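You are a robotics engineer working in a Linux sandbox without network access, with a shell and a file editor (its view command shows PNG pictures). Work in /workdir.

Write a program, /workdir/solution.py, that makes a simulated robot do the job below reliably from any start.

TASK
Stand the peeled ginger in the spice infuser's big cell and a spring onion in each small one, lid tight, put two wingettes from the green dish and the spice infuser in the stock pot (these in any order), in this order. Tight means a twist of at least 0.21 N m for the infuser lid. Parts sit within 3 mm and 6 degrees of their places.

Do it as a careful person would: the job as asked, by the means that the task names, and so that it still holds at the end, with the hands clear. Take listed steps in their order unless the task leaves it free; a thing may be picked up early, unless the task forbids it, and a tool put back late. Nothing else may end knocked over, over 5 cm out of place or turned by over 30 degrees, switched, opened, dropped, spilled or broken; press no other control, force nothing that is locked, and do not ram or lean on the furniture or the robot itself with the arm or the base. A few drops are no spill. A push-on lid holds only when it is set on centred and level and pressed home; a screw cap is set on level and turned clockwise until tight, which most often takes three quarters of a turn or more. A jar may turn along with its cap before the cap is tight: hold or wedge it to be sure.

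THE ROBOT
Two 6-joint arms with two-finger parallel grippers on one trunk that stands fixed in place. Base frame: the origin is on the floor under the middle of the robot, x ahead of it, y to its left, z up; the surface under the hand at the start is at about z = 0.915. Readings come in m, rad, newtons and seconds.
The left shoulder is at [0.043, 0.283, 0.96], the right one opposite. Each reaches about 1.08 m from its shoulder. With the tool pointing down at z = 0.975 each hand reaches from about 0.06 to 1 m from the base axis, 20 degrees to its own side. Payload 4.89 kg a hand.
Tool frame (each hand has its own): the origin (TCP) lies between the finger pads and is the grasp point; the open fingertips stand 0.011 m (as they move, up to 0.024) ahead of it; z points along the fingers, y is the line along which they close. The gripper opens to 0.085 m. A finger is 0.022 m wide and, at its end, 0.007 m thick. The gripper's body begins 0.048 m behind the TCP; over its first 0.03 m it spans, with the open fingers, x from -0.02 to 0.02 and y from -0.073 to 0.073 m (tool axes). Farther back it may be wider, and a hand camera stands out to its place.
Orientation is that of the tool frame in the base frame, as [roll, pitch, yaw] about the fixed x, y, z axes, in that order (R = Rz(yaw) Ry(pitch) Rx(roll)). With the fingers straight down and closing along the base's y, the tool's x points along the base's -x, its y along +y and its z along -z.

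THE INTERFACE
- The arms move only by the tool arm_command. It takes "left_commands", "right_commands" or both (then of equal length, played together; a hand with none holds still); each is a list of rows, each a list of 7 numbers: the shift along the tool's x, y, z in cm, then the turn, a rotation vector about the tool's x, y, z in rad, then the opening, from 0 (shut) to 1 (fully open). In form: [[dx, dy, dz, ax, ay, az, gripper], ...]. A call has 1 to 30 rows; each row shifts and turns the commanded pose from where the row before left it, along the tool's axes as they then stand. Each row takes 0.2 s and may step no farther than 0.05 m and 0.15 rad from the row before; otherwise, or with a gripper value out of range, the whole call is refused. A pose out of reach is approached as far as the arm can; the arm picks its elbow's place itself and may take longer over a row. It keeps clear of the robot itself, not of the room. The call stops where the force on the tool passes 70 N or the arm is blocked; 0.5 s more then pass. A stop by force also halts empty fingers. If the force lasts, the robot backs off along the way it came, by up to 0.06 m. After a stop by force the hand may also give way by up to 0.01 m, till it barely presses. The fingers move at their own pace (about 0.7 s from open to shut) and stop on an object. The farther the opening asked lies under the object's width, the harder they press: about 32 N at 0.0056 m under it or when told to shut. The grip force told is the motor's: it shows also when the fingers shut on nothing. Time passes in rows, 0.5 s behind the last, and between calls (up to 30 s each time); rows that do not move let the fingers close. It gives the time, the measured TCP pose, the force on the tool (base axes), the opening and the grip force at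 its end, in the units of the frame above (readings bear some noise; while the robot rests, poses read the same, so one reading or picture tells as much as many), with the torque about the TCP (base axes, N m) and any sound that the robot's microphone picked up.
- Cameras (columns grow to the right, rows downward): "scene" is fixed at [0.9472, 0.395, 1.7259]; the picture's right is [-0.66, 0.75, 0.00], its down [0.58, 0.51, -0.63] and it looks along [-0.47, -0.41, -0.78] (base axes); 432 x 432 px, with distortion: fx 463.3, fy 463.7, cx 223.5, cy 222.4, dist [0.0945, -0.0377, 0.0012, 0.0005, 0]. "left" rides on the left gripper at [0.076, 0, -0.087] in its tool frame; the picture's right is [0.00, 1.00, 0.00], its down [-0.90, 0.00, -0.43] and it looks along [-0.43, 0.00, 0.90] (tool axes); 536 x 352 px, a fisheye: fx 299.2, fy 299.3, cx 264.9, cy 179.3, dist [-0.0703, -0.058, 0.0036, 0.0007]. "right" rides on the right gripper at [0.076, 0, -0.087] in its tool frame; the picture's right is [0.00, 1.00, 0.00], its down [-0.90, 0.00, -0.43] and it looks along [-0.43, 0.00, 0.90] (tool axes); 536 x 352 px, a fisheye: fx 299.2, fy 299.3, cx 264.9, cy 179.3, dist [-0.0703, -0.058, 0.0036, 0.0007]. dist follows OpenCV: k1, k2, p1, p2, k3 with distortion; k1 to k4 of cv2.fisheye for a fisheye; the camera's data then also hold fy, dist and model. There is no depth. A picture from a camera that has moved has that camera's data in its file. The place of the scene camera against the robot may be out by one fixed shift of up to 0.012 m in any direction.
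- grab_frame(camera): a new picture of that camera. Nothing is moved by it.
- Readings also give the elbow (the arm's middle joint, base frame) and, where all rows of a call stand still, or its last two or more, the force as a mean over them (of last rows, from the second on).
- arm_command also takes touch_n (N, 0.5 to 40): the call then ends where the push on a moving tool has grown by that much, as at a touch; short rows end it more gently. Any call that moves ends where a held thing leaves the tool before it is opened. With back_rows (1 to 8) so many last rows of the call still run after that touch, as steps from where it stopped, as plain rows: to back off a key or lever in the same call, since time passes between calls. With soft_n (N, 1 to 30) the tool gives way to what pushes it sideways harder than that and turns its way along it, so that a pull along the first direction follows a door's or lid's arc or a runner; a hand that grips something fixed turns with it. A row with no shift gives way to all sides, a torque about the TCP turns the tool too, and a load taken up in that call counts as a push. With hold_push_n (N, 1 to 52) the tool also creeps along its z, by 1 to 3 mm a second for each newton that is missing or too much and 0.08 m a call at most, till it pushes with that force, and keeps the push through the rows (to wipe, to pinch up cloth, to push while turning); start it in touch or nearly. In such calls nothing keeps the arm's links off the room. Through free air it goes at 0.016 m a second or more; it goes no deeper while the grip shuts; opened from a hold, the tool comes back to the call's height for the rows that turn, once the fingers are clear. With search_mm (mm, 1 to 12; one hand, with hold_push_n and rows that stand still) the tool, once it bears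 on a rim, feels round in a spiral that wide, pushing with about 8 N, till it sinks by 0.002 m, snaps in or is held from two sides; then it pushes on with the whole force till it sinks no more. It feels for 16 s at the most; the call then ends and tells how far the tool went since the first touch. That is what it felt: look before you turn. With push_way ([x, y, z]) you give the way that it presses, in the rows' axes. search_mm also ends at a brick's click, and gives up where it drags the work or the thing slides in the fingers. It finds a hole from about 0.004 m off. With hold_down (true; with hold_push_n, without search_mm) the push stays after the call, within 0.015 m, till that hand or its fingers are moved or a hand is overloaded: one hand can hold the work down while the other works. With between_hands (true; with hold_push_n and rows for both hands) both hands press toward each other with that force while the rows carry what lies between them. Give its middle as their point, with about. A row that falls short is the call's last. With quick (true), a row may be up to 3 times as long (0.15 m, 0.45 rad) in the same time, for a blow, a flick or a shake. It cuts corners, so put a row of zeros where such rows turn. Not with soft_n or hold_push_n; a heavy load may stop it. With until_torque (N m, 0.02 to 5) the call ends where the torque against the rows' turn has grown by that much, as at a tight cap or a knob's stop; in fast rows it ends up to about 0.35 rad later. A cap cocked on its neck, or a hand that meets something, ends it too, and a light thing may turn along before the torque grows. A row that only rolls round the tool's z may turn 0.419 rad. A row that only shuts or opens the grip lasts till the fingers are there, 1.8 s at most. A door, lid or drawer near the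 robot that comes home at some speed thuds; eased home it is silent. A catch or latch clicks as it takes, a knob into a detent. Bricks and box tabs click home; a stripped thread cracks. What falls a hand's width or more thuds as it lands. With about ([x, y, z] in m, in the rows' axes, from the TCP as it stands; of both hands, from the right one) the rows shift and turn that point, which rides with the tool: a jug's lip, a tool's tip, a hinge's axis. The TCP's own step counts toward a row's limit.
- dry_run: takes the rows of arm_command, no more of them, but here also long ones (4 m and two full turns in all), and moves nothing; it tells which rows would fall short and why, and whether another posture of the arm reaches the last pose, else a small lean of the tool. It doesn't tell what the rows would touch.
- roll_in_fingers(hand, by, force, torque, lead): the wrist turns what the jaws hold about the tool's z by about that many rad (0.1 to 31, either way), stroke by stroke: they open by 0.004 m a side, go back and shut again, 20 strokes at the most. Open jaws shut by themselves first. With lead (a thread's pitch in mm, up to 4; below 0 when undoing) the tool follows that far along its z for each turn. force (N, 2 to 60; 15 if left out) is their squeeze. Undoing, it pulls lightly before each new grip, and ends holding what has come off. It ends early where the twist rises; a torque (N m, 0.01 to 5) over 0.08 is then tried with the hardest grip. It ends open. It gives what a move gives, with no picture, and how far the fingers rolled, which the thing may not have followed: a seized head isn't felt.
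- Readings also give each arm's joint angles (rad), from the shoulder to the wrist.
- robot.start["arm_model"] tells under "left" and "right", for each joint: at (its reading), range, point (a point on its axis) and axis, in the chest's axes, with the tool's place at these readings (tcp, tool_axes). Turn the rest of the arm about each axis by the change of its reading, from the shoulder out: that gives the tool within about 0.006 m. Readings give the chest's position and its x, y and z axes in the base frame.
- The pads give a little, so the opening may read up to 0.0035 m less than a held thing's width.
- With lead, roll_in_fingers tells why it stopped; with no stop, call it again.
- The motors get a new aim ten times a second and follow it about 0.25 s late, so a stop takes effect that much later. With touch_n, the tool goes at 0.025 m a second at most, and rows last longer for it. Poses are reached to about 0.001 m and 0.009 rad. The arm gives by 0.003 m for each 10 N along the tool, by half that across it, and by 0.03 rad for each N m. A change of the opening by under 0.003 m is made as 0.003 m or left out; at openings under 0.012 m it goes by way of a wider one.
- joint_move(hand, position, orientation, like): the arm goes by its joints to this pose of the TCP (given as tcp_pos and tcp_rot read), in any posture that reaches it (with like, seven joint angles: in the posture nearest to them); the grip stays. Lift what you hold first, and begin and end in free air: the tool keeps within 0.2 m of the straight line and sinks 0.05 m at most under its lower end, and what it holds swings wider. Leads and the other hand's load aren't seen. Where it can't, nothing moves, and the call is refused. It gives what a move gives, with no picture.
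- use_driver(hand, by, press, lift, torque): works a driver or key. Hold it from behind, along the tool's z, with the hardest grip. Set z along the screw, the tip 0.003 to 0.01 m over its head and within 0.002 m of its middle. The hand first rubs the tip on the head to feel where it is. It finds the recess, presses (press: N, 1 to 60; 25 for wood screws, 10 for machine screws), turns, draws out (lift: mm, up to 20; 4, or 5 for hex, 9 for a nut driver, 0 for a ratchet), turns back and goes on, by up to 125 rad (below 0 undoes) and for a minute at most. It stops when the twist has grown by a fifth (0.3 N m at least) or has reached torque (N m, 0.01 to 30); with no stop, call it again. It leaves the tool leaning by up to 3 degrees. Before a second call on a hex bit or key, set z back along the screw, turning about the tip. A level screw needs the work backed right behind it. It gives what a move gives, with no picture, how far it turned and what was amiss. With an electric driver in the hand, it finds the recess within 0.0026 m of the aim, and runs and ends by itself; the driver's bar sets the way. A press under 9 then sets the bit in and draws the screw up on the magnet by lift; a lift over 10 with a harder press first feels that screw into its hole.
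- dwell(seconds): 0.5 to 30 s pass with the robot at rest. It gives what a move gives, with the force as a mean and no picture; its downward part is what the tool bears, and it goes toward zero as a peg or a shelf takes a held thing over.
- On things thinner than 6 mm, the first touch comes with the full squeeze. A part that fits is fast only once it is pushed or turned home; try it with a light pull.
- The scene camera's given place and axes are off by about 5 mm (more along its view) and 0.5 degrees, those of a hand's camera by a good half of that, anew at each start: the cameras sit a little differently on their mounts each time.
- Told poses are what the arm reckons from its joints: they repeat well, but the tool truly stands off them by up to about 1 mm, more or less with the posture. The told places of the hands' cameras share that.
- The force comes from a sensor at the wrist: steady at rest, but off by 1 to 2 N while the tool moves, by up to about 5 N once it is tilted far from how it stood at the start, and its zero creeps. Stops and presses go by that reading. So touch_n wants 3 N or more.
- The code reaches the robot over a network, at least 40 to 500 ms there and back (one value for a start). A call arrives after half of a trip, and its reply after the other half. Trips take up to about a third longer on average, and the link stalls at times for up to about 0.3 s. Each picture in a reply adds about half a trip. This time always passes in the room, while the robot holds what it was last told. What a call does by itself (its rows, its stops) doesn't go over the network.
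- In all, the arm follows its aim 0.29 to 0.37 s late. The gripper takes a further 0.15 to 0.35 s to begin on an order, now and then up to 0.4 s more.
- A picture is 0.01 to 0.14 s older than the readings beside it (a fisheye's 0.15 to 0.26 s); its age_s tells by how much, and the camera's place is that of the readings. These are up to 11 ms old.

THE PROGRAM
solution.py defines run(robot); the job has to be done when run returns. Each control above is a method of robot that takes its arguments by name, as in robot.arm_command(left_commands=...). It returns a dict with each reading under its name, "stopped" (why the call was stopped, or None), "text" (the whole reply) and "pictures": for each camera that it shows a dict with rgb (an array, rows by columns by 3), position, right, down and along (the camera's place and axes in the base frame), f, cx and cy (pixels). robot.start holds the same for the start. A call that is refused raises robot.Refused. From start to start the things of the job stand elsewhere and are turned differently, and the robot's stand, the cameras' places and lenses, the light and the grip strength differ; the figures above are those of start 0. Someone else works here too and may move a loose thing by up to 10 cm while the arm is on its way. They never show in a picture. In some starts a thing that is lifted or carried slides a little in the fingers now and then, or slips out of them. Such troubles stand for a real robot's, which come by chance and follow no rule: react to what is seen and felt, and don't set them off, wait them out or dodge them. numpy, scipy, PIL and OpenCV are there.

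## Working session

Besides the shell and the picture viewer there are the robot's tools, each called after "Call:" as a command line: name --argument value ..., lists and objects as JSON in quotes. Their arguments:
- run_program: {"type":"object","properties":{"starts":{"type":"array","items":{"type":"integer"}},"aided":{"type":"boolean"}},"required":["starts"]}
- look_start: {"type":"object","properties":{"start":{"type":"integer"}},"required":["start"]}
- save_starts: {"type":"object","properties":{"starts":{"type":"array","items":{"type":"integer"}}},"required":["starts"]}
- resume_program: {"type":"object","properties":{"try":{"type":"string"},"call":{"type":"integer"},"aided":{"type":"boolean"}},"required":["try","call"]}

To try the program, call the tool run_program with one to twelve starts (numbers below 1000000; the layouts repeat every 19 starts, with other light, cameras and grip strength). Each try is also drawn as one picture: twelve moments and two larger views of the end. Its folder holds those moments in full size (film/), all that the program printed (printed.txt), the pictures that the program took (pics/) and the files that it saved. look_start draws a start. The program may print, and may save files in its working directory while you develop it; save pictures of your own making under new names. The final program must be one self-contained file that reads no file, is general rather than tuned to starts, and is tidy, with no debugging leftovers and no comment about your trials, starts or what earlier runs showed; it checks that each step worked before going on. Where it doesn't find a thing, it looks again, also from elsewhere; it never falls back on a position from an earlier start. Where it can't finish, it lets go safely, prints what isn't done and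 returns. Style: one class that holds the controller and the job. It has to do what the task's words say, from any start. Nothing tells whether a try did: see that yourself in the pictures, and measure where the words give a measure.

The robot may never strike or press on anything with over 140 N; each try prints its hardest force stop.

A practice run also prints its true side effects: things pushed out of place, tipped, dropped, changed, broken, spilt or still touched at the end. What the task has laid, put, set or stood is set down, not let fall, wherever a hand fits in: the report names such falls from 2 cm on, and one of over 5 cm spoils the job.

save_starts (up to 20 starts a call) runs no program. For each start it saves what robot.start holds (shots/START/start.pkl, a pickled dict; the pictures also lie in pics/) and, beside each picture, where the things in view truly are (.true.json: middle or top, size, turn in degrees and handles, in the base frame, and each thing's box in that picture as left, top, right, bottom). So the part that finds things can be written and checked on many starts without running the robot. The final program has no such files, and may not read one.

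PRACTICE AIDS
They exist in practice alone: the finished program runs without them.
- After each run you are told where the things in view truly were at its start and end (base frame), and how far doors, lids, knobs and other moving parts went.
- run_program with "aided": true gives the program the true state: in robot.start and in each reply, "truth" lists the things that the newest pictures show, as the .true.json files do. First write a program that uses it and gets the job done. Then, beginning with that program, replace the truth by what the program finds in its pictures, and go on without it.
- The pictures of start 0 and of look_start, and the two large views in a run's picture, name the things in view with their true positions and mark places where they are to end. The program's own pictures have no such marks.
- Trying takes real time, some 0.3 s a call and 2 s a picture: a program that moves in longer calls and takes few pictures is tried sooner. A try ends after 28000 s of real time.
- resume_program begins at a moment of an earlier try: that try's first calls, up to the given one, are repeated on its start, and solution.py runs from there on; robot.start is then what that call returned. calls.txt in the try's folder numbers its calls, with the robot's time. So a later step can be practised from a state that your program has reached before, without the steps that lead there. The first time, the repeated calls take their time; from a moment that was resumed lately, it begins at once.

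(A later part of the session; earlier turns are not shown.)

```bash
cd /workdir && ls && ls dev && cat dev/mk.sh && cat dev/audit.py && cat dev/verify.py
```

```text
dev
pics
runs
shots
solution.py
start0
summ.py
a.py
allstub.sh
audit.py
base.py
cal.py
cam.py
e1.py
e2.py
e3.py
e4.py
e5.py
e6.py
ed.py
final_033.py
ginger.py
inject.py
lib.py
log.sh
mk.sh
mont.py
moved.py
p1_head.py
p2_vision.py
p3_job.py
p4_dev.py
potpos.py
probe.py
rect_inf.py
rect_pot.py
res.py
show.py
slides.py
step.sh
stub.py
t_cell.py
t_cells2.py
t_foot.py
t_inf.py
t_knob.py
t_lid.py
t_on.py
t_piece.py
t_pot.py
t_slab.py
t_wing.py
verify.py
vt.py
x1.py
#!/bin/bash
cd /workdir
if [ "$1" = final ]; then cat dev/p1_head.py dev/p2_vision.py dev/p3_job.py > solution.py; else cat dev/p1_head.py dev/p2_vision.py dev/p3_job.py dev/p4_dev.py $2 > solution.py; fi
python3 -c "import ast;ast.parse(open('solution.py').read())" && python3 -m pyflakes solution.py 2>/dev/null; wc -l solution.py
exec(open('/workdir/dev/lib.py').read())
for d in sorted(sum([glob.glob('runs/%s*'%a) for a in sys.argv[1:]],[])):
    if 'Done.' not in open(d+'/log.txt').read(): print(d[5:],'NOT DONE'); continue
    s=[s for s in shots(os.path.basename(d)) if s['tag'].startswith('view_pot')][-1]
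    I=true(s,'spice infuser')[0]; P=true(s,'stock pot')[0]; inf=Record(xy=np.array(I['centre'][:2]),yaw=np.radians(I['yaw'])); out=[]
    for c in CELLS:
        t=min(true(s,{'ginger':'peeled ginger piece','onion':'spring onion piece'}[c.kind]),key=lambda t:gap(t['centre'],cell_place(inf,c)))
        out.append((round(gap(t['centre'],cell_place(inf,c))*1000,1),t['tilt']))
    G=true(s,'peeled ginger piece')[0]; L=true(s,'infuser lid')[0]; W=[w for w in true(s,'wingette') if gap(w['centre'],P['centre'])<0.085]
    yaw=wrap(G['yaw']-I['yaw'],180); lid=round((L['centre'][2]-I['centre'][2])*1000)
    bad=max(o[0] for o in out)>2.8 or max(o[1] for o in out)>5 or abs(yaw)>5 or lid!=35 or I['tilt']>3 or (len(W)<2 and d[5:8]>'031')
    print(*((d[5:],'CHECK',out,'yaw',yaw,'lid',lid,'tilt',I['tilt'],'W',len(W),'\n') if bad else ('ok',max(o[0] for o in out))),end='; ')
exec(open('/workdir/dev/lib.py').read())
import json
from PIL import Image
A=[];B=[];L=[]
def load(p,cast=np.zeros(2)):
    pic=json.load(open(p[:-4]+'.json')); pic['rgb']=np.array(Image.open(p).convert('RGB'))
    return make_view(pic,Record(mount=np.zeros(6),cast=cast)),pic['rgb']
def rect(v,im,c,z,half,step):
    px=project(v,grid(c,z,half,step)).astype(np.float32)
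    return cv2.remap(im,px[...,0],px[...,1],cv2.INTER_CUBIC)[::-1,::-1].copy()
for d in sorted(glob.glob('runs/%s*'%sys.argv[1])):
    for p in sorted(glob.glob(d+'/pics/*left.png'))[::-1]:
        j=json.load(open(p[:-4]+'.json'))
        if abs(j['position'][2]-(RIM+0.05+0.087))>0.006: continue
        v,im=load(p); x=-np.array(j['along'][:2]); c=v.origin[:2]-x/np.linalg.norm(x)*0.126
        c=v.origin[:2]-x/np.linalg.norm(x)*0.026
        inf=find_infuser(v,c,0.02)
        if inf: break
    v,im=load(p,find_cast(v,grid(c,COUNTER,0.07,0.003)))
    R=[cell_content(v,inf,k) for k in CELLS]
    print(d[5:],os.path.basename(p),[r and round(gap(r.xy,cell_place(inf,k))*1000,1) for r,k in zip(R,CELLS)],'ginger turn',R[0] and round(np.degrees(R[0].turn)))
    A.append(rect(v,im,inf.xy,DIVIDERS,0.033,0.0003))
    v,im=load(sorted(glob.glob(d+'/pics/*right.png'))[-1]); pot=find_pot(v,v.origin[:2]+0.02,0.15)
    B.append(rect(v,im,pot.xy,0.945,0.121,0.0011)); L.append(d[-3:])
sheet('/tmp/s.png',A[:6]+B[:6]+A[6:]+B[6:],6,1.0,L[:6]*2+L[6:]*2)
```

```bash
cd /workdir && bash dev/mk.sh final && awk 'length>100' solution.py && wc -l solution.py && diff solution.py dev/final_033.py
```

```text
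1587 solution.py
1587 solution.py
51,54c51,53
< # What goes in each cell, its bearing from the middle small cell, its distance from the axis,
< # and how far from that place the piece can show while it is in the cell.
< CELLS = [Record(kind='ginger', bearing=np.pi, out=0.0118, play=0.008)]
< CELLS += [Record(kind='onion', bearing=k * np.pi / 3, out=0.0164, play=0.0035) for k in (-1, 0, 1)]
---
> # What goes in each cell, its bearing from the middle small cell, its distance from the axis.
> CELLS = [Record(kind='ginger', bearing=np.pi, out=0.0118)]
> CELLS += [Record(kind='onion', bearing=turn * np.pi / 3, out=0.0164) for turn in (-1, 0, 1)]
748c747
<         return np.tanh(inner - outer).mean() if gap(x, place) < cell.play else -1.0
---
>         return np.tanh(inner - outer).mean()
750,751c749,750
<     shade, place = view.light + view.tint, cell_place(infuser, cell)
<     starts = product(spots(place, 0.003, 0.0015), (0.0, -0.15, 0.15))
---
>     shade = view.light + view.tint
>     starts = product(spots(cell_place(infuser, cell), 0.003, 0.0015), (0.0, -0.15, 0.15))
```

```bash
cd /workdir && sed -n 1,420p solution.py
```

```text
"""Fill the spice infuser, screw its lid tight, and put it and two wingettes in the stock pot.

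The left hand works at the board and the dish. The right hand holds the infuser
against the final twist and serves the pot. Lengths are in m, angles in rad.
"""
from itertools import chain, combinations, product
from types import SimpleNamespace as Record

import cv2
import numpy as np
from scipy import ndimage
from scipy.optimize import least_squares, minimize
from scipy.spatial.transform import Rotation

HANDS = ('left', 'right')
OTHER = {'left': 'right', 'right': 'left'}
PARKED = {'left': np.array([0.36, 0.4, 1.16]), 'right': np.array([0.36, -0.4, 1.16])}
WIDE_OPEN = 0.085
FULL_STRETCH = 0.805
ARM_GIVE = 0.0003  # per newton along the tool
HAND_CAMERA = np.array([0.076, 0.0, -0.087])
UP = np.array([0.0, 0.0, 1.0])
WORK_AREA = (0.65, 0.12)  # the middle of the counter within reach

# Heights in the base frame.
COUNTER = 0.915
BOARD = COUNTER + 0.008
DISH_FLOOR = COUNTER + 0.005
DIVIDERS = COUNTER + 0.053
RIM = COUNTER + 0.059
LID_LOOSE = COUNTER + 0.054
LID_TIGHT = COUNTER + 0.051
POT_FLOOR = COUNTER + 0.005
POT_RIM = COUNTER + 0.175
CANISTER_TOP = COUNTER + 0.151
CRUISE = COUNTER + 0.135

# Each loose thing: its half widths, its height, and how far over its foot the fingertips grip.
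SHAPES = {
    'ginger': Record(radii=(0.008, 0.015), height=0.049, pinch=0.034),
    'onion': Record(radii=(0.0065, 0.0065), height=0.049, pinch=0.034),
    'lid': Record(radii=(0.03, 0.03), height=0.028, pinch=0.0155),
    'infuser': Record(radii=(0.027, 0.027), height=0.06, pinch=0.036),
    'closed infuser': Record(radii=(0.03, 0.03), height=0.079, pinch=0.067),
    'wingette': Record(radii=(0.038, 0.017), height=0.022, pinch=0.003),
}
PIECES = ('ginger', 'onion')
LID_RADIUS, SKIRT_HEIGHT, KNOB_RADIUS = 0.03, 0.0115, 0.011
POT_INSIDE, POT_OUTSIDE = 0.11, 0.13

# What goes in each cell, its bearing from the middle small cell, its distance from the axis,
# and how far from that place the piece can show while it is in the cell.
CELLS = [Record(kind='ginger', bearing=np.pi, out=0.0118, play=0.008)]
CELLS += [Record(kind='onion', bearing=k * np.pi / 3, out=0.0164, play=0.0035) for k in (-1, 0, 1)]

# The sides of the two flat things, and the height at which their outlines show.
SLABS = {'board': (0.13, 0.18, BOARD), 'dish': (0.125, 0.135, DISH_FLOOR + 0.004)}

# The counter's colour as (warm, tint), by which the cameras' white balance is set.
COUNTER_COLOUR = (0.28, 0.12)

# The twist in N m that the lid has to bear: the 0.21 asked for, with a margin for the sensor.
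TIGHT = 0.33


# ---------------------------------------------------------------- geometry

def at(xy, z):
    return np.array([xy[0], xy[1], z], float)


def heading(angle):
    return np.array([np.cos(angle), np.sin(angle)]).T


def bearing(vector):
    return np.arctan2(vector[1], vector[0])


def gap(a, b):
    return float(np.hypot(a[0] - b[0], a[1] - b[1]))


def wrap(angle, period=2 * np.pi):
    return (angle + period / 2) % period - period / 2


def turned(vector):
    return cv2.Rodrigues(np.array(vector, float))[0]


def turn_between(first, second):
    return Rotation.from_matrix(first.T @ second).as_rotvec()


def all_round(count):
    return np.arange(count) * 2 * np.pi / count


def circle(radius, z=0.0, count=48):
    return np.c_[heading(all_round(count)) * radius, np.full(count, z)]


def grid(centre, z, half, step):
    """Points of a level square; rows run along x and columns along y."""
    ticks = np.arange(-round(half / step), round(half / step) + 1) * step
    x, y = np.meshgrid(centre[0] + ticks, centre[1] + ticks, indexing='ij')
    return np.stack([x, y, np.full_like(x, z)], -1)


def spots(centre, half, step):
    return grid(centre, 0, half, step)[..., :2].reshape(-1, 2)


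def outline(kind, count=32):
    """The lower and upper edge of a thing in its own frame, whose origin is its foot."""
    shape = SHAPES[kind]
    return np.vstack([circle(np.array(shape.radii), z, count) for z in (0, shape.height)])


def make_thing(kind, foot, axes, **more):
    """A loose thing in a pose. Seen from above, it lies within radius of the line xy +- spine."""
    points = foot + outline(kind) @ axes.T
    xy = points.mean(0)[:2]
    ways = np.linalg.svd(points[:, :2] - xy, full_matrices=False)[2]
    long, wide = ((points[:, :2] - xy) @ ways.T).max(0)
    return Record(kind=kind, foot=foot, axes=axes, yaw=bearing(axes[:, 0]), xy=xy,
                  tilt=np.arccos(np.clip(axes[2, 2], -1, 1)), top=points[:, 2].max(),
                  radius=wide, spine=ways[0] * (long - wide),
                  knob_up=kind in ('lid', 'closed infuser'), **more)


def upended(thing):
    """The same thing with its head taken for its foot."""
    head = thing.foot + thing.axes[:, 2] * SHAPES[thing.kind].height
    return make_thing(thing.kind, head, thing.axes * [1, -1, -1])


def outside(thing, points):
    """How far the points lie outside the thing, as seen from above."""
    offsets = points[..., :2] - thing.xy
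    along = np.clip(offsets @ thing.spine / (thing.spine @ thing.spine + 1e-9), -1, 1)
    return np.linalg.norm(offsets - along[..., None] * thing.spine, axis=-1) - thing.radius


def cell_place(infuser, cell):
    return infuser.xy + heading(infuser.yaw + cell.bearing) * cell.out


# ---------------------------------------------------------------- hands and arms

def tool_axes(yaw, lean=(0.0, 0.0)):
    """Fingers down, the camera looking toward yaw, the fingertips swung toward lean."""
    return turned([lean[1], -lean[0], 0]) @ turned(UP * yaw) * [-1, 1, -1]


def yaw_and_lean(axes):
    z = axes[:, 2]
    lean = heading(bearing(z)) * np.arctan2(np.hypot(z[0], z[1]), -z[2])
    return bearing(-turned([-lean[1], lean[0], 0]) @ axes[:, 0]), lean


def fingertip(opening):
    """How far the fingertips stand ahead of the TCP."""
    return np.sqrt(0.0572 ** 2 - (opening / 2 - 0.0062) ** 2) - 0.0332


def posture(hand, position, axes):
    """The arm's azimuth, its stretch, its last joint's roll, and where its wrist joints are."""
    side = 1 if hand == 'left' else -1
    shoulder = np.array([0.06, 0.42 * side, 0.96])
    wrist = position - 0.242 * axes[:, 2] - shoulder
    azimuth = bearing(wrist) + side * np.arcsin(0.134 / max(np.hypot(*wrist[:2]), 0.14))
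    across = at(heading(azimuth + np.pi / 2), 0)
    roll = np.arctan2(-across @ axes[:, 0], across @ axes[:, 1])
    joints = wrist + axes[:, :2] @ heading(roll) * 0.1 + np.outer([0, 0.067, 0.134], side * across)
    return Record(azimuth=azimuth, stretch=np.linalg.norm(joints[-1]), roll=roll,
                  joints=shoulder + joints)


def reaches(hand, position, axes):
    arm = posture(hand, position, axes)
    return 0.22 < arm.stretch < FULL_STRETCH and abs(arm.roll) < 2.9


def within_reach(hand, position, axes):
    """The position, drawn toward the shoulder if the arm does not stretch that far."""
    for _ in range(3):
        arm = posture(hand, position, axes)
        excess = max(arm.stretch + 0.002 - FULL_STRETCH, 0)
        position = position - at(heading(arm.azimuth), 0) * 1.2 * excess
    return position


def path(hand, start, end, step):
    """Poses along a straight line, the wrist rolling the way round that its joint allows.

    A load that is upright at both ends stays upright all the way.
    """
    ends = []
    for position, axes in (start, end):
        arm = posture(hand, position, axes)
        yaw, lean = yaw_and_lean(axes)
        rolled = arm.azimuth + arm.roll
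        ends.append(np.r_[position, rolled + wrap(yaw - rolled), lean])
    change = ends[1] - ends[0]
    turn = abs(change[3]) + np.hypot(*change[4:])
    rows = np.linspace(*ends, int(max(np.linalg.norm(change[:3]) / step, turn / 0.14)) + 2)[1:]
    if np.allclose(start[1][2], end[1][2], atol=0.02):
        return [(x[:3], turned(UP * (x[3] - ends[1][3])) @ end[1]) for x in rows]
    return [(x[:3], tool_axes(x[3], x[4:])) for x in rows]


def hand_balls(opening):
    """The hand as balls (x, y, z, radius) in the tool frame."""
    tip = fingertip(opening)
    balls = [(0, 0, z, 0.044) for z in (-0.11, -0.15, -0.19, -0.24)]
    balls += [(0, 0, -0.07, 0.025), (0.083, 0, -0.1, 0.028), (0.055, 0, -0.12, 0.02)]
    balls += [(*point, 0.012) for point in circle(0.038, -0.087, 10)]
    for side in (-1, 1):
        balls += [(x, side * (opening / 2 + 0.004), tip - back, 0.005)
                  for x in (-0.007, 0.007) for back in (0.004, 0.018, 0.032)]
        balls += [(0, side * (opening / 2 + 0.01), tip - 0.052, 0.017),
                  (0, side * (0.033 + 0.27 * opening), -0.042, 0.019),
                  (0, side * 0.052, -0.066, 0.022), (0, side * 0.026, -0.07, 0.025)]
    return np.array(balls)


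def loaded_balls(load):
    points = load.foot + outline(load.kind, 16) @ load.axes.T
    return np.vstack([hand_balls(load.width + 0.012), np.c_[points, np.zeros(32)]])


def clearances(hand, balls, position, axes, things):
    """The gaps that hand and wrist keep from the parked hand and each thing; the pot is hollow."""
    points = np.vstack([position + balls[:, :3] @ axes.T, posture(hand, position, axes).joints])
    radii = np.r_[balls[:, 3], [0.05] * 3]
    gaps = [(np.linalg.norm((points - PARKED[OTHER[hand]])[:, :2], axis=1) - radii).min() - 0.1]
    for thing in things:
        out = outside(thing, points)
        if thing.kind == 'pot':
            out = np.maximum(out, POT_INSIDE - POT_OUTSIDE - out)
        over = points[:, 2] - thing.top
        apart = np.where((out > 0) & (over > 0), np.hypot(out, over), np.maximum(out, over))
        gaps.append((apart - radii).min())
    return np.array(gaps)


def best_option(hand, options, things):
    """The cheapest of the options whose positions the arm reaches with room to spare."""
    best, least = None, np.inf
    for option in sorted(options, key=lambda option: option.cost):
        if option.cost >= least:
            break
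        gaps = 1.0
        for position in option.positions:
            gaps = np.minimum(gaps, clearances(hand, option.balls, position, option.axes, things))
            cost = option.cost + 4 * np.exp(-gaps / 0.006).sum()
            if gaps.min() < 0 or cost >= least or not reaches(hand, position, option.axes):
                break
        else:
            best, least = option, cost
    return best


def grasp_of(thing, yaw, lean, cost=0.0):
    """The grip with this yaw and lean in the thing's frame, and a place to look at it from."""
    shape = SHAPES[thing.kind]
    width = 2 * (KNOB_RADIUS if thing.knob_up else np.linalg.norm(shape.radii * heading(yaw)[::-1]))
    opening = width + (0.016 if thing.kind == 'wingette' else 0.024)
    axes = thing.axes @ tool_axes(yaw, lean)
    position = thing.foot + thing.axes[:, 2] * shape.pinch - axes[:, 2] * fingertip(width)
    corner = 0.011 * abs(axes[2, 0]) + width / 2 * abs(axes[2, 1])
    position[2] += corner + 0.002 - shape.radii[0] if thing.tilt > 1 else 0.6 * corner
    lookout = at(position - 0.02 * axes[:, 0], thing.top + min(0.025 + shape.height, 0.06))
    return Record(thing=thing, positions=[position, lookout], axes=axes, width=width,
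                  opening=opening, balls=hand_balls(opening), cost=cost)


def grasps(thing):
    """Ways to grip a thing.

    One that has toppled is gripped at a slant, to be stood up again. Where there is no room
    for that, it is gripped from straight above, to be laid down somewhere else first.
    """
    if thing.tilt > 1:
        ways = [thing] if thing.kind == 'onion' else [thing, upended(thing)]
        return ([grasp_of(way, 0.0, (np.pi / 4, 0.0)) for way in ways]
                + [grasp_of(thing, yaw, (np.pi / 2, 0.0), cost=0.7) for yaw in (0, np.pi)])
    if thing.kind == 'lid' and not thing.knob_up:
        return [grasp_of(thing, yaw, -np.pi / 4 * heading(yaw)) for yaw in all_round(24)]
    leans = np.arange(-7, 8) / 10 if thing.kind == 'closed infuser' else np.arange(-5, 6) / 10
    if thing.kind == 'wingette':
        ways = product((0, np.pi), product(leans, 0.4 * leans))
    else:
        yaws = (-np.pi / 2, np.pi / 2) if thing.kind == 'ginger' else all_round(24)
        ways = [(yaw, lean * heading(yaw)) for yaw, lean in product(yaws, leans)]
    return [grasp_of(thing, yaw, lean, cost=6 * np.hypot(*lean)) for yaw, lean in ways]


def load_of(grasp):
    """What the hand holds after that grasp, with its foot and its axes in the tool frame."""
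    thing = grasp.thing
    return Record(kind=thing.kind, width=grasp.width, axes=grasp.axes.T @ thing.axes,
                  foot=(thing.foot - grasp.positions[0]) @ grasp.axes)


def placing(load, foot, pose):
    """The tool's position and axes that bring the load's foot there and its axes to that pose."""
    axes = pose @ load.axes.T
    return foot - axes @ load.foot, axes


def pot_options(pot, load, axes, heap, standing=None, tried=()):
    """The best places in the pot for the load with the hand in these axes, but for those tried.

    The infuser wants bare floor; a wingette wants a low spot near the middle, clear of the
    standing infuser. An option's positions lead from the floor up past the meat and over the rim.
    """
    balls, foot, pose = loaded_balls(load), axes @ load.foot, axes @ load.axes
    radii = np.array(SHAPES[load.kind].radii)
    sole = np.vstack([circle(radii * share, count=16) for share in (0.45, 0.75, 0.9)]) @ pose.T
    z = POT_FLOOR - foot[2] - sole[:, 2].min()
    parts = balls[:, :3] @ axes.T + at(-foot, z)
    inside = parts[:, 2] < POT_RIM + 0.01
    places = spots(pot.xy, 0.072, 0.003)
    out = np.linalg.norm(places[:, None] + parts[inside, :2] - pot.xy, axis=2) + balls[inside, 3]
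    places = places[out.max(1) < POT_INSIDE - 0.003]
    if standing:
        low = parts[:, 2] - 0.7 * balls[:, 3] < standing.top
        apart = outside(standing, places[:, None] + parts[low, :2]) - balls[low, 3]
        places = places[apart.min(1) > 0.003]
    for xy in tried:
        places = places[np.linalg.norm(places - xy, axis=1) > 0.012]
    if load.kind == 'wingette':
        fingers = np.array(list(product((-0.011, 0.011), (-0.026, 0.026), [0]))) @ pose.T
        meat = heap(places[:, None] + np.vstack([sole, *[fingers] * 2])[:, :2])
        costs = (14 * np.cbrt((meat ** 3).mean(1)) + 4 * np.hypot(*pose[:2, 2])
                 + 150 * np.maximum(np.linalg.norm(places - pot.xy, axis=1) - 0.025, 0))
    else:
        meat = heap(places[:, None] + sole[:, :2])
        costs = 60 * np.sqrt(meat).mean(1) + 6 * np.hypot(*axes[:2, 2])
    for k in np.argsort(costs)[:30:10]:
        bottom = at(places[k] - foot[:2], z)
        top = at(bottom[:2] - 0.3 * (places[k] - pot.xy), z + POT_RIM + 0.022 - POT_FLOOR)
        way_out = np.linspace(bottom + UP * 0.06, within_reach('right', top, axes), 5)
        yield Record(positions=[bottom, *way_out], axes=axes, balls=balls, cost=costs[k],
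                     xy=places[k])


# ---------------------------------------------------------------- cameras

def mounted(view, mount):
    """The view with its camera shifted and turned by mount, in the camera's own axes."""
    return Record(**{**vars(view), 'origin': view.origin + view.axes @ mount[:3],
                     'axes': view.axes @ turned(mount[3:])})


def make_view(picture, tuning, tool=None):
    """A picture with its camera, its colour measures and the pixels that no finger hides."""
    axes = np.array([picture[name] for name in ('right', 'down', 'along')]).T
    colour = cv2.GaussianBlur(np.asarray(picture['rgb'], np.float32), (0, 0), 0.7)
    red, green, blue = np.log(colour + 4).transpose(2, 0, 1)
    view = Record(origin=np.array(picture['position'], float),
                  axes=Rotation.from_matrix(axes).as_matrix(),
                  matrix=np.array([[picture['f'], 0, picture['cx']],
                                   [0, picture['fy'], picture['cy']], [0, 0, 1]], float),
                  dist=np.array(picture['dist'], float), fisheye=picture['model'] == 'fisheye',
                  light=np.log(colour.mean(2) + 8), warm=red - green - tuning.cast[0],
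                  tint=2 * green - red - blue - tuning.cast[1], tool=tool)
    view = mounted(view, tuning.mount)
    rows, columns = np.indices(red.shape)
    view.clear = np.float32(np.hypot(columns - picture['cx'], rows - picture['cy'])
                            < 0.85 * picture['f'])
    if tool is not None:
        tip, half = fingertip(tool.opening), tool.opening / 2
        boxes = [((-0.013, 0.013), (half - 0.001, half + 0.01), (tip + 0.001, tip - 0.05)),
                 ((-0.02, 0.02), (half - 0.004, half + 0.04), (tip - 0.036, -0.05)),
                 ((-0.02, 0.02), (0, 0.078), (-0.04, -0.075))]
        for box, side in product(boxes, (-1, 1)):
            corners = np.array(list(product(*box))) * [1, side, 1]
            pixels = project(view, tool.position + corners @ tool.axes.T)
            cv2.fillConvexPoly(view.clear, cv2.convexHull(np.int32(pixels.round())), 0)
    return view


def project(view, points):
    x, y, z = np.moveaxis((points - view.origin) @ view.axes, -1, 0)
    k = view.dist
    if view.fisheye:
        radius = np.hypot(x, y) + 1e-12
        angle = np.minimum(np.arctan2(radius, z), 1.2)
        scale = angle * np.polyval([*k[::-1], 1], angle ** 2) / radius
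        u, v = x * scale, y * scale
    else:
        x, y = x / z, y / z
        square = np.minimum(x * x + y * y, 1.0)
        scale = np.polyval([k[4], k[1], k[0], 1], square)
        u = x * scale + 2 * k[2] * x * y + k[3] * (square + 2 * x * x)
        v = y * scale + 2 * k[3] * x * y + k[2] * (square + 2 * y * y)
    return np.stack([u, v], -1) * np.diag(view.matrix)[:2] + view.matrix[:2, 2]


def on_plane(view, pixels, z):
    undistort = cv2.fisheye.undistortPoints if view.fisheye else cv2.undistortPoints
    flat = undistort(np.array(pixels, float).reshape(-1, 1, 2), view.matrix, view.dist)[:, 0]
    rays = np.c_[flat, np.ones(len(flat))] @ view.axes.T
    return view.origin + rays * (z - view.origin[2]) / np.minimum(rays[:, 2:], -0.05)


def sample(image, pixels):
    flat = pixels.reshape(-1, 2)
    values = ndimage.map_coordinates(np.asarray(image, np.float32), flat.T[::-1], order=1)
    return values.reshape(pixels.shape[:-1])


def hides(thing, view, xy):
    """Whether that tall thing stands on the place, or between it and the camera."""
    sight = np.linspace(at(xy, BOARD), view.origin, 40)
    return any(gap(point, thing.xy) < thing.radius for point in sight if point[2] < thing.top)
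```

```bash
cd /workdir && sed -n 420,900p solution.py
```

```text
    return any(gap(point, thing.xy) < thing.radius for point in sight if point[2] < thing.top)


def grain_matches(views, centre, reach):
    """Pixel pairs at which two views show the same patch of the counter's grain."""
    step, half = 0.0008, 16
    points = grid(centre, COUNTER, 0.14, step)
    grains, usable, matches = [], [], []
    for view in views:
        pixels = project(view, points)
        light = sample(view.light, pixels)
        grain = cv2.GaussianBlur(light, (0, 0), 0.8) - cv2.GaussianBlur(light, (0, 0), 5)
        grains.append(np.clip(grain, -0.15, 0.15))
        usable.append(ndimage.minimum_filter(sample(view.clear, pixels), 2 * half + 9) > 0.9)
    wide = half + reach
    ticks = range(wide, len(points) - wide, 20)
    for i, j in combinations(range(len(views)), 2):
        first, second = [], []
        for r, c in product(ticks, ticks):
            if not (usable[i][r, c] and usable[j][r, c]):
                continue
            fit = cv2.matchTemplate(grains[j][r - wide:r + wide + 1, c - wide:c + wide + 1],
                                    grains[i][r - half:r + half + 1, c - half:c + half + 1],
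                                    cv2.TM_CCOEFF_NORMED)
            u, v = np.unravel_index(fit.argmax(), fit.shape)
            if fit[u, v] > 0.55 and 0 < min(u, v) and max(u, v) < 2 * reach:
                fine = [(a - b) / (2 * (a + b - 2 * m) - 1e-9)
                        for a, m, b in (fit[u - 1:u + 2, v], fit[u, v - 1:v + 2])]
                first.append(points[r, c])
                second.append(points[r, c] + at(np.add([u, v], fine) - reach, 0) * step)
        if first:
            matches.append((i, project(views[i], np.array(first)),
                            j, project(views[j], np.array(second))))
    return matches


def find_mount(views, centre):
    """How a hand camera truly sits: the correction that makes its views of the counter agree."""
    def misfit(mount):
        moved = [mounted(view, mount) for view in views]
        apart = [on_plane(moved[i], a, COUNTER) - on_plane(moved[j], b, COUNTER)
                 for i, a, j, b in matches]
        return np.r_[np.concatenate(apart)[:, :2].ravel(), np.repeat(mount, 100) * 0.03]

    mount = np.zeros(6)
    for reach, scale in ((22, 0.0015), (4, 0.0003)):
        matches = grain_matches([mounted(view, mount) for view in views], centre, reach)
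        if sum(len(match[1]) for match in matches) < 60:
            return None
        fit = least_squares(misfit, mount, loss='cauchy', f_scale=scale, x_scale=0.003, gtol=None)
        mount = fit.x
    return mount if np.median(np.abs(fit.fun)) < 0.0006 else None


# ---------------------------------------------------------------- finding things by colour

def find_cast(view, points):
    """By how much the camera's colours are off, going by points that mostly show the counter."""
    pixels = project(view, points)
    pixels = pixels[sample(view.clear, pixels) > 0.9]
    return np.median([sample(view.warm, pixels), sample(view.tint, pixels)], 1) - COUNTER_COLOUR


def colour_of(view, kind):
    """A picture that is positive where the view has the colour of that kind of thing."""
    warm, tint = view.warm, view.tint
    bright = view.light - np.percentile(view.light[view.clear > 0], 30)
    tests = {'onion': (tint - warm - 0.3, 0.2 - warm, tint + 2.4 * warm),
             'ginger': (tint - 0.38, warm - 0.2),
             'dish': (tint - 0.3, 0.1 - warm, 0.7 - tint - 2 * warm),
             'board': (bright - 0.75, 0.3 - tint, 0.38 - warm),
             'steel': (bright - 0.4, 0.4 - np.abs(tint)),
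             'canister': (warm - 0.75, -0.3 - tint),
             'wingette': (bright - 0.45, warm - 0.4 * tint)}
    return np.min(tests[kind], 0)


def colour_share(views, kind, points):
    """For each point, the share of the views that show it and have that colour there."""
    seen, hits = 0.0, 0.0
    for view in views:
        pixels = project(view, points)
        seen = seen + sample(view.clear, pixels)
        hits = hits + sample(view.clear * (colour_of(view, kind) > 0), pixels)
    return hits / np.maximum(seen, 1)


def find_slab(view, kind):
    """The board or the dish, as a rectangle of its colour and size: its middle and its corners."""
    def fit(yaw):
        axes = turned(UP * yaw)[:2, :2]
        out = (np.abs(offsets @ axes) - halves).max(-1)
        inner, outer = (np.abs(out - margin) < 0.003 for margin in (-0.004, 0.004))
        scores = cv2.filter2D(share, -1, np.float32(inner / inner.sum() - outer / outer.sum()))
        xy = points.reshape(-1, 3)[scores.argmax(), :2]
        corners = xy + halves * [[1, 1], [-1, 1], [-1, -1], [1, -1]] @ axes.T
        return Record(xy=xy, corners=np.float32(corners), score=scores.max())

    step, (*sides, z) = 0.002, SLABS[kind]
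    halves, offsets = np.array(sides) / 2, grid((0, 0), 0, 0.124, step)[..., :2]
    points = grid(WORK_AREA, z, 0.48, step)
    share = np.float32(colour_share([view], kind, points))
    slab = max(map(fit, all_round(90) / 2), key=lambda slab: slab.score)
    return slab if slab.score > 0.42 else None


def inset(slab, xy):
    """How far the point lies inside the slab's edge."""
    return cv2.pointPolygonTest(slab.corners, (float(xy[0]), float(xy[1])), True)


def find_canister(views, near):
    """The tall red salt canister, which the hands have to keep clear of."""
    layers = np.array([grid(near, z, 0.3, 0.004) for z in np.linspace(BOARD, CANISTER_TOP, 8)])
    share = ndimage.gaussian_filter(colour_share(views, 'canister', layers).mean(0), 5)
    best = np.unravel_index(share.argmax(), share.shape)
    if share[best] < 0.3:
        return None
    return Record(kind='canister', xy=layers[0][best][:2], spine=np.zeros(2), radius=0.048,
                  top=CANISTER_TOP)


def blobs(view, kind, strictness):
    """Whole patches of that colour, each with its middle and its extent in 32 directions."""
    score = np.minimum(colour_of(view, kind) - strictness, view.clear - 0.1)
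    mask = cv2.morphologyEx(np.uint8(cv2.resize(score, None, fx=2, fy=2) > 0), cv2.MORPH_OPEN,
                            cv2.getStructuringElement(cv2.MORPH_ELLIPSE, (7, 7)))
    ways = circle(1, count=32)[:, :2]
    well_clear = ndimage.minimum_filter(view.clear, 3, mode='constant')
    for edge in cv2.findContours(mask, cv2.RETR_EXTERNAL, cv2.CHAIN_APPROX_NONE)[0]:
        pixels = edge[:, 0] / 2 - 0.25
        if cv2.contourArea(edge) > 120 and sample(well_clear, pixels).min() > 0.5:
            yield Record(middle=pixels.mean(0), ways=ways, extent=(pixels @ ways.T).max(0))


def outline_misfit(view, blob, points):
    """By how many pixels the points stand out over the blob, in each direction."""
    return (project(view, points) @ blob.ways.T).max(0) - blob.extent


def fit_piece(view, blob, kind, tilt, yaw, ground):
    """The piece with that tilt whose outline comes nearest to the blob's."""
    def pose(x):
        axes = turned(UP * x[2]) @ turned([0, tilt, 0])
        return at(x, level) - axes[:, 2] * shape.height / 2, axes

    def misfit(x):
        foot, axes = pose(x)
        return np.r_[outline_misfit(view, blob, foot + edges @ axes.T) + x[3], 2 * x[3]]

    shape, edges = SHAPES[kind], outline(kind)
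    rise = shape.radii[0] if tilt else shape.height / 2
    level = ground(on_plane(view, blob.middle, BOARD + rise)[0]) + rise
    middle = on_plane(view, blob.middle, level)[0]
    fit = least_squares(misfit, [*middle[:2], yaw, 0], loss='soft_l1', max_nfev=25,
                        x_scale=[0.001, 0.001, 0.1, 1])
    pixel = np.linalg.norm(middle - view.origin) / view.matrix[0, 0]
    return make_thing(kind, *pose([*fit.x[:2], wrap(fit.x[2], np.pi)]),
                      misfit=pixel * np.sqrt(np.mean(fit.fun ** 2)))


def find_pieces(view, kind, ground):
    """Pieces of ginger or onion, standing or lying; ground(xy) is the height under them.

    Ever stricter tests of colour part a piece from its mirror image in the steel.
    """
    pieces = []
    for blob in (blob for level in (0, 0.12, 0.24, 0.36) for blob in blobs(view, kind, level)):
        middles = [at(piece.xy, (piece.foot[2] + piece.top) / 2) for piece in pieces]
        if any(gap(on_plane(view, blob.middle, middle[2])[0], middle) < 0.02 for middle in middles):
            continue
        piece = min((fit_piece(view, blob, kind, tilt, yaw, ground)
                     for tilt, yaw in product((0, np.pi / 2), (0.0, 1.0, 2.0))),
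                    key=lambda piece: piece.misfit * (1 + piece.tilt / 3))
        if piece.misfit < 0.0016:
            ends = piece.foot + np.outer([0.1, 0.9], piece.axes[:, 2]) * SHAPES[kind].height
            foot, head = sample(view.tint, project(view, ends))
            pieces.append(upended(piece) if piece.tilt > 1 and foot > head else piece)
    return pieces


def find_foot(view, load):
    """Where the foot of a held piece is in the tool frame, by its edge against the counter."""
    def shade_at(margin):
        ring = circle(np.add(SHAPES[load.kind].radii, margin)) @ load.axes.T
        points = view.tool.position + (feet[:, None] + ring[ring[:, 0] > 0]) @ view.tool.axes.T
        return sample(shade, project(view, points)).mean(1)

    shade = np.minimum(view.tint, 0.6) + view.light / 2
    feet = load.foot + np.outer(np.linspace(-0.01, 0.01, 81), [1, 0, 0])
    edge = shade_at(-0.0012) - shade_at(0.0012)
    return feet[edge.argmax()] if edge.max() > 0.12 else None


def find_wingettes(view, near, half, ground):
    """Wingettes round a place, the most wingette-like first."""
    step, (long, wide) = 0.001, SHAPES['wingette'].radii
    points = grid(near, ground(near) + SHAPES['wingette'].height / 2, half + 0.05, step)
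    redness = sample(2 * view.warm + view.tint, project(view, points))
    flesh = np.float32(np.interp(redness, [0.4, 1.1], [0, 1])
                       * colour_share([view], 'wingette', points))
    offsets = grid((0, 0), 0, 0.052, step)[..., :2]
    yaws = np.radians(np.arange(-90, 90, 4))
    scores = []
    for yaw in yaws:
        along, across = offsets @ heading(yaw), offsets @ heading(yaw + np.pi / 2)
        body = np.abs(along / long) ** 2.4 + np.abs(across / wide) ** 2.4 < 1
        halo = (np.hypot(along / (long + 0.012), across / (wide + 0.012)) < 1) & ~body
        scores.append(cv2.filter2D(flesh, -1, np.float32(body / body.sum() - halo / halo.sum())))
    best_yaws = yaws[np.argmax(scores, 0)]
    return [make_thing('wingette', at(points[spot], ground(points[spot])),
                       turned(UP * best_yaws[spot]))
            for spot, _ in peaks(np.max(scores, 0), 25, 0.2 + half / 2)
            if gap(points[spot], near) < half]


def heap_in_pot(view, pot):
    """A function that tells, from 0 to 1, how much meat shows at points in the pot."""
    step, half = 0.002, 0.13
    points = grid(pot.xy, POT_FLOOR + 0.025, half, step)
    pixels = project(view, points)
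    meat = ndimage.gaussian_filter(sample(view.light + 2 * view.warm - view.tint / 2, pixels), 1)
    inside = np.linalg.norm(points[..., :2] - pot.xy, axis=-1) < 0.105
    heap = np.interp(meat, np.percentile(meat[inside], [45, 95]), [0, 1]) * inside
    return lambda places: sample(heap, (places[..., 1::-1] - pot.xy[::-1] + half) / step)


# ---------------------------------------------------------------- finding things by their edges

def peaks(score, apart, least):
    """Local maxima over least with their scores, the highest first."""
    tops = np.argwhere((score == ndimage.maximum_filter(score, 2 * apart + 1)) & (score > least))
    return sorted(((tuple(top), score[tuple(top)]) for top in tops), key=lambda peak: -peak[1])


def ring_places(views, near, half, z, inner, outer, step):
    """Middles of level rings whose edges lie between two radii, the clearest first."""
    points = grid(near, z, half + outer, step)
    offsets = grid((0, 0), 0, outer + step, step)
    radius = np.hypot(offsets[..., 0], offsets[..., 1])
    twice = 2 * np.arctan2(offsets[..., 1], offsets[..., 0])
    band = (radius >= inner) & (radius <= outer)
    total = 0.0
    for view in views:
        pixels = project(view, points)
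        dx, dy = np.gradient(cv2.GaussianBlur(sample(view.light, pixels), (0, 0), 0.7))
        weight = ndimage.minimum_filter(sample(view.clear, pixels), 5) / (dx ** 2 + dy ** 2 + 0.002)
        score = sum(cv2.filter2D(part * weight, -1, np.float32(wave * band / band.sum()),
                                 borderType=cv2.BORDER_CONSTANT)
                    for part, wave in ((dx ** 2 - dy ** 2, np.cos(twice)),
                                       (2 * dx * dy, np.sin(twice))))
        slack = 2 * round((0.003 if view.fisheye else 0.015) / step) + 1
        total = total + 0.8 * ndimage.maximum_filter(score, slack) + 0.2 * score
    return [points[spot][:2] for spot, _ in peaks(total, round(0.015 / step), 0.1)]


def contrast(view, points, others):
    """How much lighter points are than others, between -1 and 1, and 0 where hidden."""
    first, second = project(view, points), project(view, others)
    shown = sample(view.clear, first) * sample(view.clear, second) > 0.99
    return np.tanh((sample(view.light, first) - sample(view.light, second)) / 0.3) * shown


def climb(score, guess, steps):
    """The nearby maximum of score and its value."""
    simplex = np.vstack([guess, guess + np.diag(steps)])
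    fit = minimize(lambda x: -score(x), guess, method='Nelder-Mead',
                   options={'initial_simplex': simplex, 'xatol': 1e-4, 'fatol': 1e-4})
    return fit.x, -fit.fun


def spokes(hub, angles, aside=0.0):
    """Points along the tops of dividers at those angles, or along lines beside them."""
    ways = np.stack([np.cos(angles), np.sin(angles), 0 * angles], -1)[..., None, :]
    return (at(hub, DIVIDERS) + ways * np.linspace(0.005, 0.021, 17)[:, None]
            + np.cross(UP, ways) * aside)


def divider_score(view, hub, yaws):
    """How clearly the dividers show as light lines, for each of these yaws of the infuser."""
    angles = np.add.outer(yaws, np.radians([-90, -30, 30, 90]))
    left, right = (contrast(view, spokes(hub, angles), spokes(hub, angles, aside))
                   for aside in (0.0017, -0.0017))
    return (np.minimum(left, right) + left + right).mean((-1, -2)) / 3


def big_cell_bearing(view, hub, yaw):
    """The dividers look much alike after a sixth of a turn; find the half that has none."""
    angles = yaw + all_round(6) + np.pi / 6
    light = np.array([sample(view.light, project(view, spokes(hub, angles, aside)))
                      for aside in np.linspace(-0.0028, 0.0028, 9)])
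    edges = np.abs(np.median(np.diff(light, 2, axis=0), -1)).sum(0)
    plain = 2 * colour_share([view], 'ginger', spokes(hub, angles)).mean(-1) - np.log(edges + 0.03)
    return wrap(angles[np.argmax(plain + np.roll(plain, 1))] - np.pi / 6)


def fit_infuser(view, guess):
    """The open infuser by its rim and dividers; yaw points to the middle small cell."""
    def rim_score(x):
        crest = at(x, RIM) + circle(0.0255, count=72)
        return np.mean([contrast(view, crest, at(x, RIM) + circle(radius, count=72))
                        for radius in (0.0231, 0.0279)])

    centre, rim = climb(rim_score, max(spots(guess, 0.003, 0.0015), key=rim_score), [0.001] * 2)
    yaws, hubs = np.radians(np.arange(-180, 180, 2)), spots(centre, 0.0014, 0.0007)
    scores = np.array([divider_score(view, hub, yaws) for hub in hubs])
    hub, yaw = np.unravel_index(scores.argmax(), scores.shape)
    x, dividers = climb(lambda x: divider_score(view, x, x[2]), np.r_[hubs[hub], yaws[yaw]],
                        [0.0005, 0.0005, 0.02])
    axes = turned(UP * (big_cell_bearing(view, x, x[2]) + np.pi))
    foot = at((centre + x[:2]) / 2, COUNTER)
    return make_thing('infuser', foot, axes, rim=rim, dividers=dividers)


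def find_infuser(view, near, half):
    places = ring_places([view], near, half, RIM, 0.023, 0.028, 0.0008)[:3]
    fits = (fit_infuser(view, xy) for xy in places)
    return next((fit for fit in fits if fit.rim > 0.3 and fit.dividers > 0.15), None)


def cell_content(view, infuser, cell):
    """Where the top of the piece in that cell is, and how far it is turned; or None."""
    def edge(x, margin):
        ring = circle(0.93 * np.array(SHAPES[cell.kind].radii) + margin)
        return at(x, DIVIDERS) + ring @ turned(UP * (infuser.yaw + x[2])).T

    def score(x):
        inner, outer = (sample(shade, project(view, edge(x, margin))) for margin in (-0.001, 0.001))
        return np.tanh(inner - outer).mean() if gap(x, place) < cell.play else -1.0

    shade, place = view.light + view.tint, cell_place(infuser, cell)
    starts = product(spots(place, 0.003, 0.0015), (0.0, -0.15, 0.15))
    x, value = climb(score, max((at(*start) for start in starts), key=score), [0.001, 0.001, 0.05])
    if value < 0.2 or colour_share([view], cell.kind, edge(x, -0.003)).mean() < 0.6:
        return None
    return Record(xy=x[:2], turn=x[2])


def rim_clearness(view, middle, radius):
    """How much clearer edges show across that level circle than along it."""
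    rim, out = middle + circle(radius, count=72), circle(0.0008, count=72)
    across, along = (np.mean(np.abs(contrast(view, rim - way, rim + way)) ** 0.7)
                     for way in (out, np.roll(out, 18, 0)))
    return across - 0.7 * along


def fit_lid(view, guess, floor, knob_up):
    """The lid by the rim of its skirt, and by its knob or, upside down, the skirt's inner edge."""
    def score(xy):
        return (0.65 * rim_clearness(view, at(xy, rim), LID_RADIUS)
                + 0.35 * rim_clearness(view, at(xy, top), inner))

    top = floor + SHAPES['lid'].height - 0.001
    rim, inner = (floor + SKIRT_HEIGHT, KNOB_RADIUS) if knob_up else (top, LID_RADIUS - 0.0023)
    starts = spots(on_plane(view, project(view, guess), rim)[0], 0.003, 0.001)
    xy, value = climb(score, max(starts, key=score), [0.001] * 2)
    lid = make_thing('lid', at(xy, floor), np.eye(3), score=value)
    lid.knob_up = knob_up
    return lid


def find_lid(view, near, half, floor, steel=0.3):
    """The lid at about that height; at least that share of it has to look like steel."""
    z = floor + SKIRT_HEIGHT
    face = np.vstack([circle(radius) for radius in (0.015, 0.021, 0.026)])
    fits = [fit_lid(view, at(xy, z), floor, knob_up)
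            for xy in ring_places([view], near, half, z, 0.028, 0.033, 0.0008)[:3]
            if colour_share([view], 'steel', at(xy, z) + face).mean() > steel
            for knob_up in (True, False)]
    fits = [lid for lid in fits if lid.score > (0.27 if lid.knob_up else 0.5)]
    return max(fits, key=lambda lid: lid.score + 0.17 * lid.knob_up, default=None)


def find_pot(view, near, half):
    """The stock pot by its rim, whose light and dark bands run truly round its middle."""
    def rim_score(xy):
        pixels = project(view, at(xy, POT_RIM) + rings)
        steps = np.diff(sample(shade, pixels), axis=0)
        edges = np.tanh(steps / 0.1) * sample(view.clear, pixels).min(0)
        return edges.mean(1).std() + np.abs(edges).mean(1).std()

    shade = view.light + view.warm
    rings = np.array([circle(radius, count=90) for radius in np.arange(0.104, 0.134, 0.0015)])
    fits = [climb(rim_score, max(spots(xy, 0.01, 0.002), key=rim_score), [0.001] * 2)
            for xy in ring_places([view], near, half, POT_RIM, 0.111, 0.128, 0.002)[:2]]
    xy, score = max(fits, key=lambda fit: fit[1], default=(None, 0))
    if score < 0.19:
        return None
    return Record(kind='pot', xy=xy, spine=np.zeros(2), radius=POT_OUTSIDE, top=POT_RIM)


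# ---------------------------------------------------------------- the controller and the job

class Cook:
    """Drives both arms through the job. A step that fails raises RuntimeError and is redone."""

    def __init__(self, robot):
        self.robot = robot
        self.reading = robot.start
        self.aim = {hand: self.tool(hand) for hand in HANDS}
        self.load = dict.fromkeys(HANDS)
        self.tuning = {camera: Record(mount=np.zeros(6), cast=np.zeros(2))
                       for camera in (*HANDS, 'scene')}
        self.things = []
        self.board = self.dish = self.bench = None
        self.rings = []
        self.failed = []
        self.in_pot = []

    # ------------------------------------------------------------ moving

    def tool(self, hand):
        return Record(position=np.array(self.reading[f'{hand}_tcp_pos'], float),
                      axes=Rotation.from_euler('xyz', self.reading[f'{hand}_tcp_rot']).as_matrix(),
                      opening=self.reading[f'{hand}_grip_width'])

    def play(self, hand, poses, **options):
        """Step through the poses. Returns False if a touch or twist that was asked for ended it."""
        aim = self.aim[hand]
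        grip = float(np.clip(aim.opening / WIDE_OPEN, 0, 1))
        for first in range(0, len(poses), 30):
            part = [(aim.position, aim.axes)] + poses[first:first + 30]
            rows = [np.r_[(end - start) @ axes * 100, turn_between(axes, new), grip].tolist()
                    for (start, axes), (end, new) in zip(part, part[1:])]
            self.reading = self.robot.arm_command(**{f'{hand}_commands': rows}, **options)
            aim.position, aim.axes = part[-1]
            if self.reading['stopped']:
                break
        tool, stopped = self.tool(hand), self.reading['stopped']
        # Rows are relative, so the aim is tracked here and drawn gently toward the readings.
        if 'hold_push_n' in options:
            tool.position[2] -= ARM_GIVE * self.reading[f'{hand}_force'][2]
        if stopped or 'hold_push_n' in options:
            aim.position = at(aim.position, tool.position[2])
        shift, turn = tool.position - aim.position, turn_between(aim.axes, tool.axes)
        astray = np.linalg.norm(shift) > 0.004 or np.linalg.norm(turn) > 0.03
        share = 1.0 if astray or 'measured' in (stopped or '') else 0.2
        aim.position, aim.axes = aim.position + share * shift, aim.axes @ turned(share * turn)
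        if stopped and 'asked' not in stopped and len(poses) > 1:
            raise RuntimeError(stopped)
        return not stopped

    def move(self, hand, *legs, **options):
        """Follow straight legs, each as (position, axes, length of a row), pausing at corners."""
        last, poses = (self.aim[hand].position, self.aim[hand].axes), []
        for position, axes, step in legs:
            if np.allclose(position, last[0], atol=1e-4) and np.allclose(axes, last[1], atol=1e-3):
                continue
            poses += poses[-1:] + path(hand, last, (position, axes), step)
            last = poses[-1]
        return self.play(hand, poses or [last], **options)

    def go(self, hand, position, axes):
        """Cross to a pose, rising as far as it takes to clear what stands on the way."""
        aim, balls = self.aim[hand], self.balls(hand)
        ends = [(aim.position, aim.axes), (position, axes)]
        wanted = np.min([clearances(hand, balls, *end, self.things) for end in ends], 0)
        wanted = np.clip(wanted - 0.003, 0, 0.016)
        lowest = min(max(aim.position[2], position[2]), 1.25 if self.load[hand] else CRUISE)
        for height in np.arange(lowest, 1.26, 0.015):
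            start, end = [(within_reach(hand, at(place, max(place[2], height)), turn), turn)
                          for place, turn in ends]
            if all((clearances(hand, balls, *pose, self.things) > wanted).all()
                   for pose in path(hand, start, end, 0.01)):
                break
        step = 0.025 if self.load[hand] else 0.04
        self.move(hand, (*start, 0.015), (*end, step), (position, axes, 0.02))
        self.check_load(hand)

    def lower(self, hand, position, axes, touch=4, careful=0.012):
        """Go straight down to a pose, slowly at the end. Returns how far above it a touch came."""
        top = self.aim[hand].position[2]
        self.move(hand, (at(position, top), axes, 0.005),
                  (at(position, min(position[2] + careful, top)), axes, 0.005),
                  (position, axes, 0.002), touch_n=touch)
        return self.tool(hand).position[2] - position[2]

    def rise(self, hand, by):
        self.move(hand, (self.aim[hand].position + UP * by, self.aim[hand].axes, 0.012))

    def park(self, hand):
```

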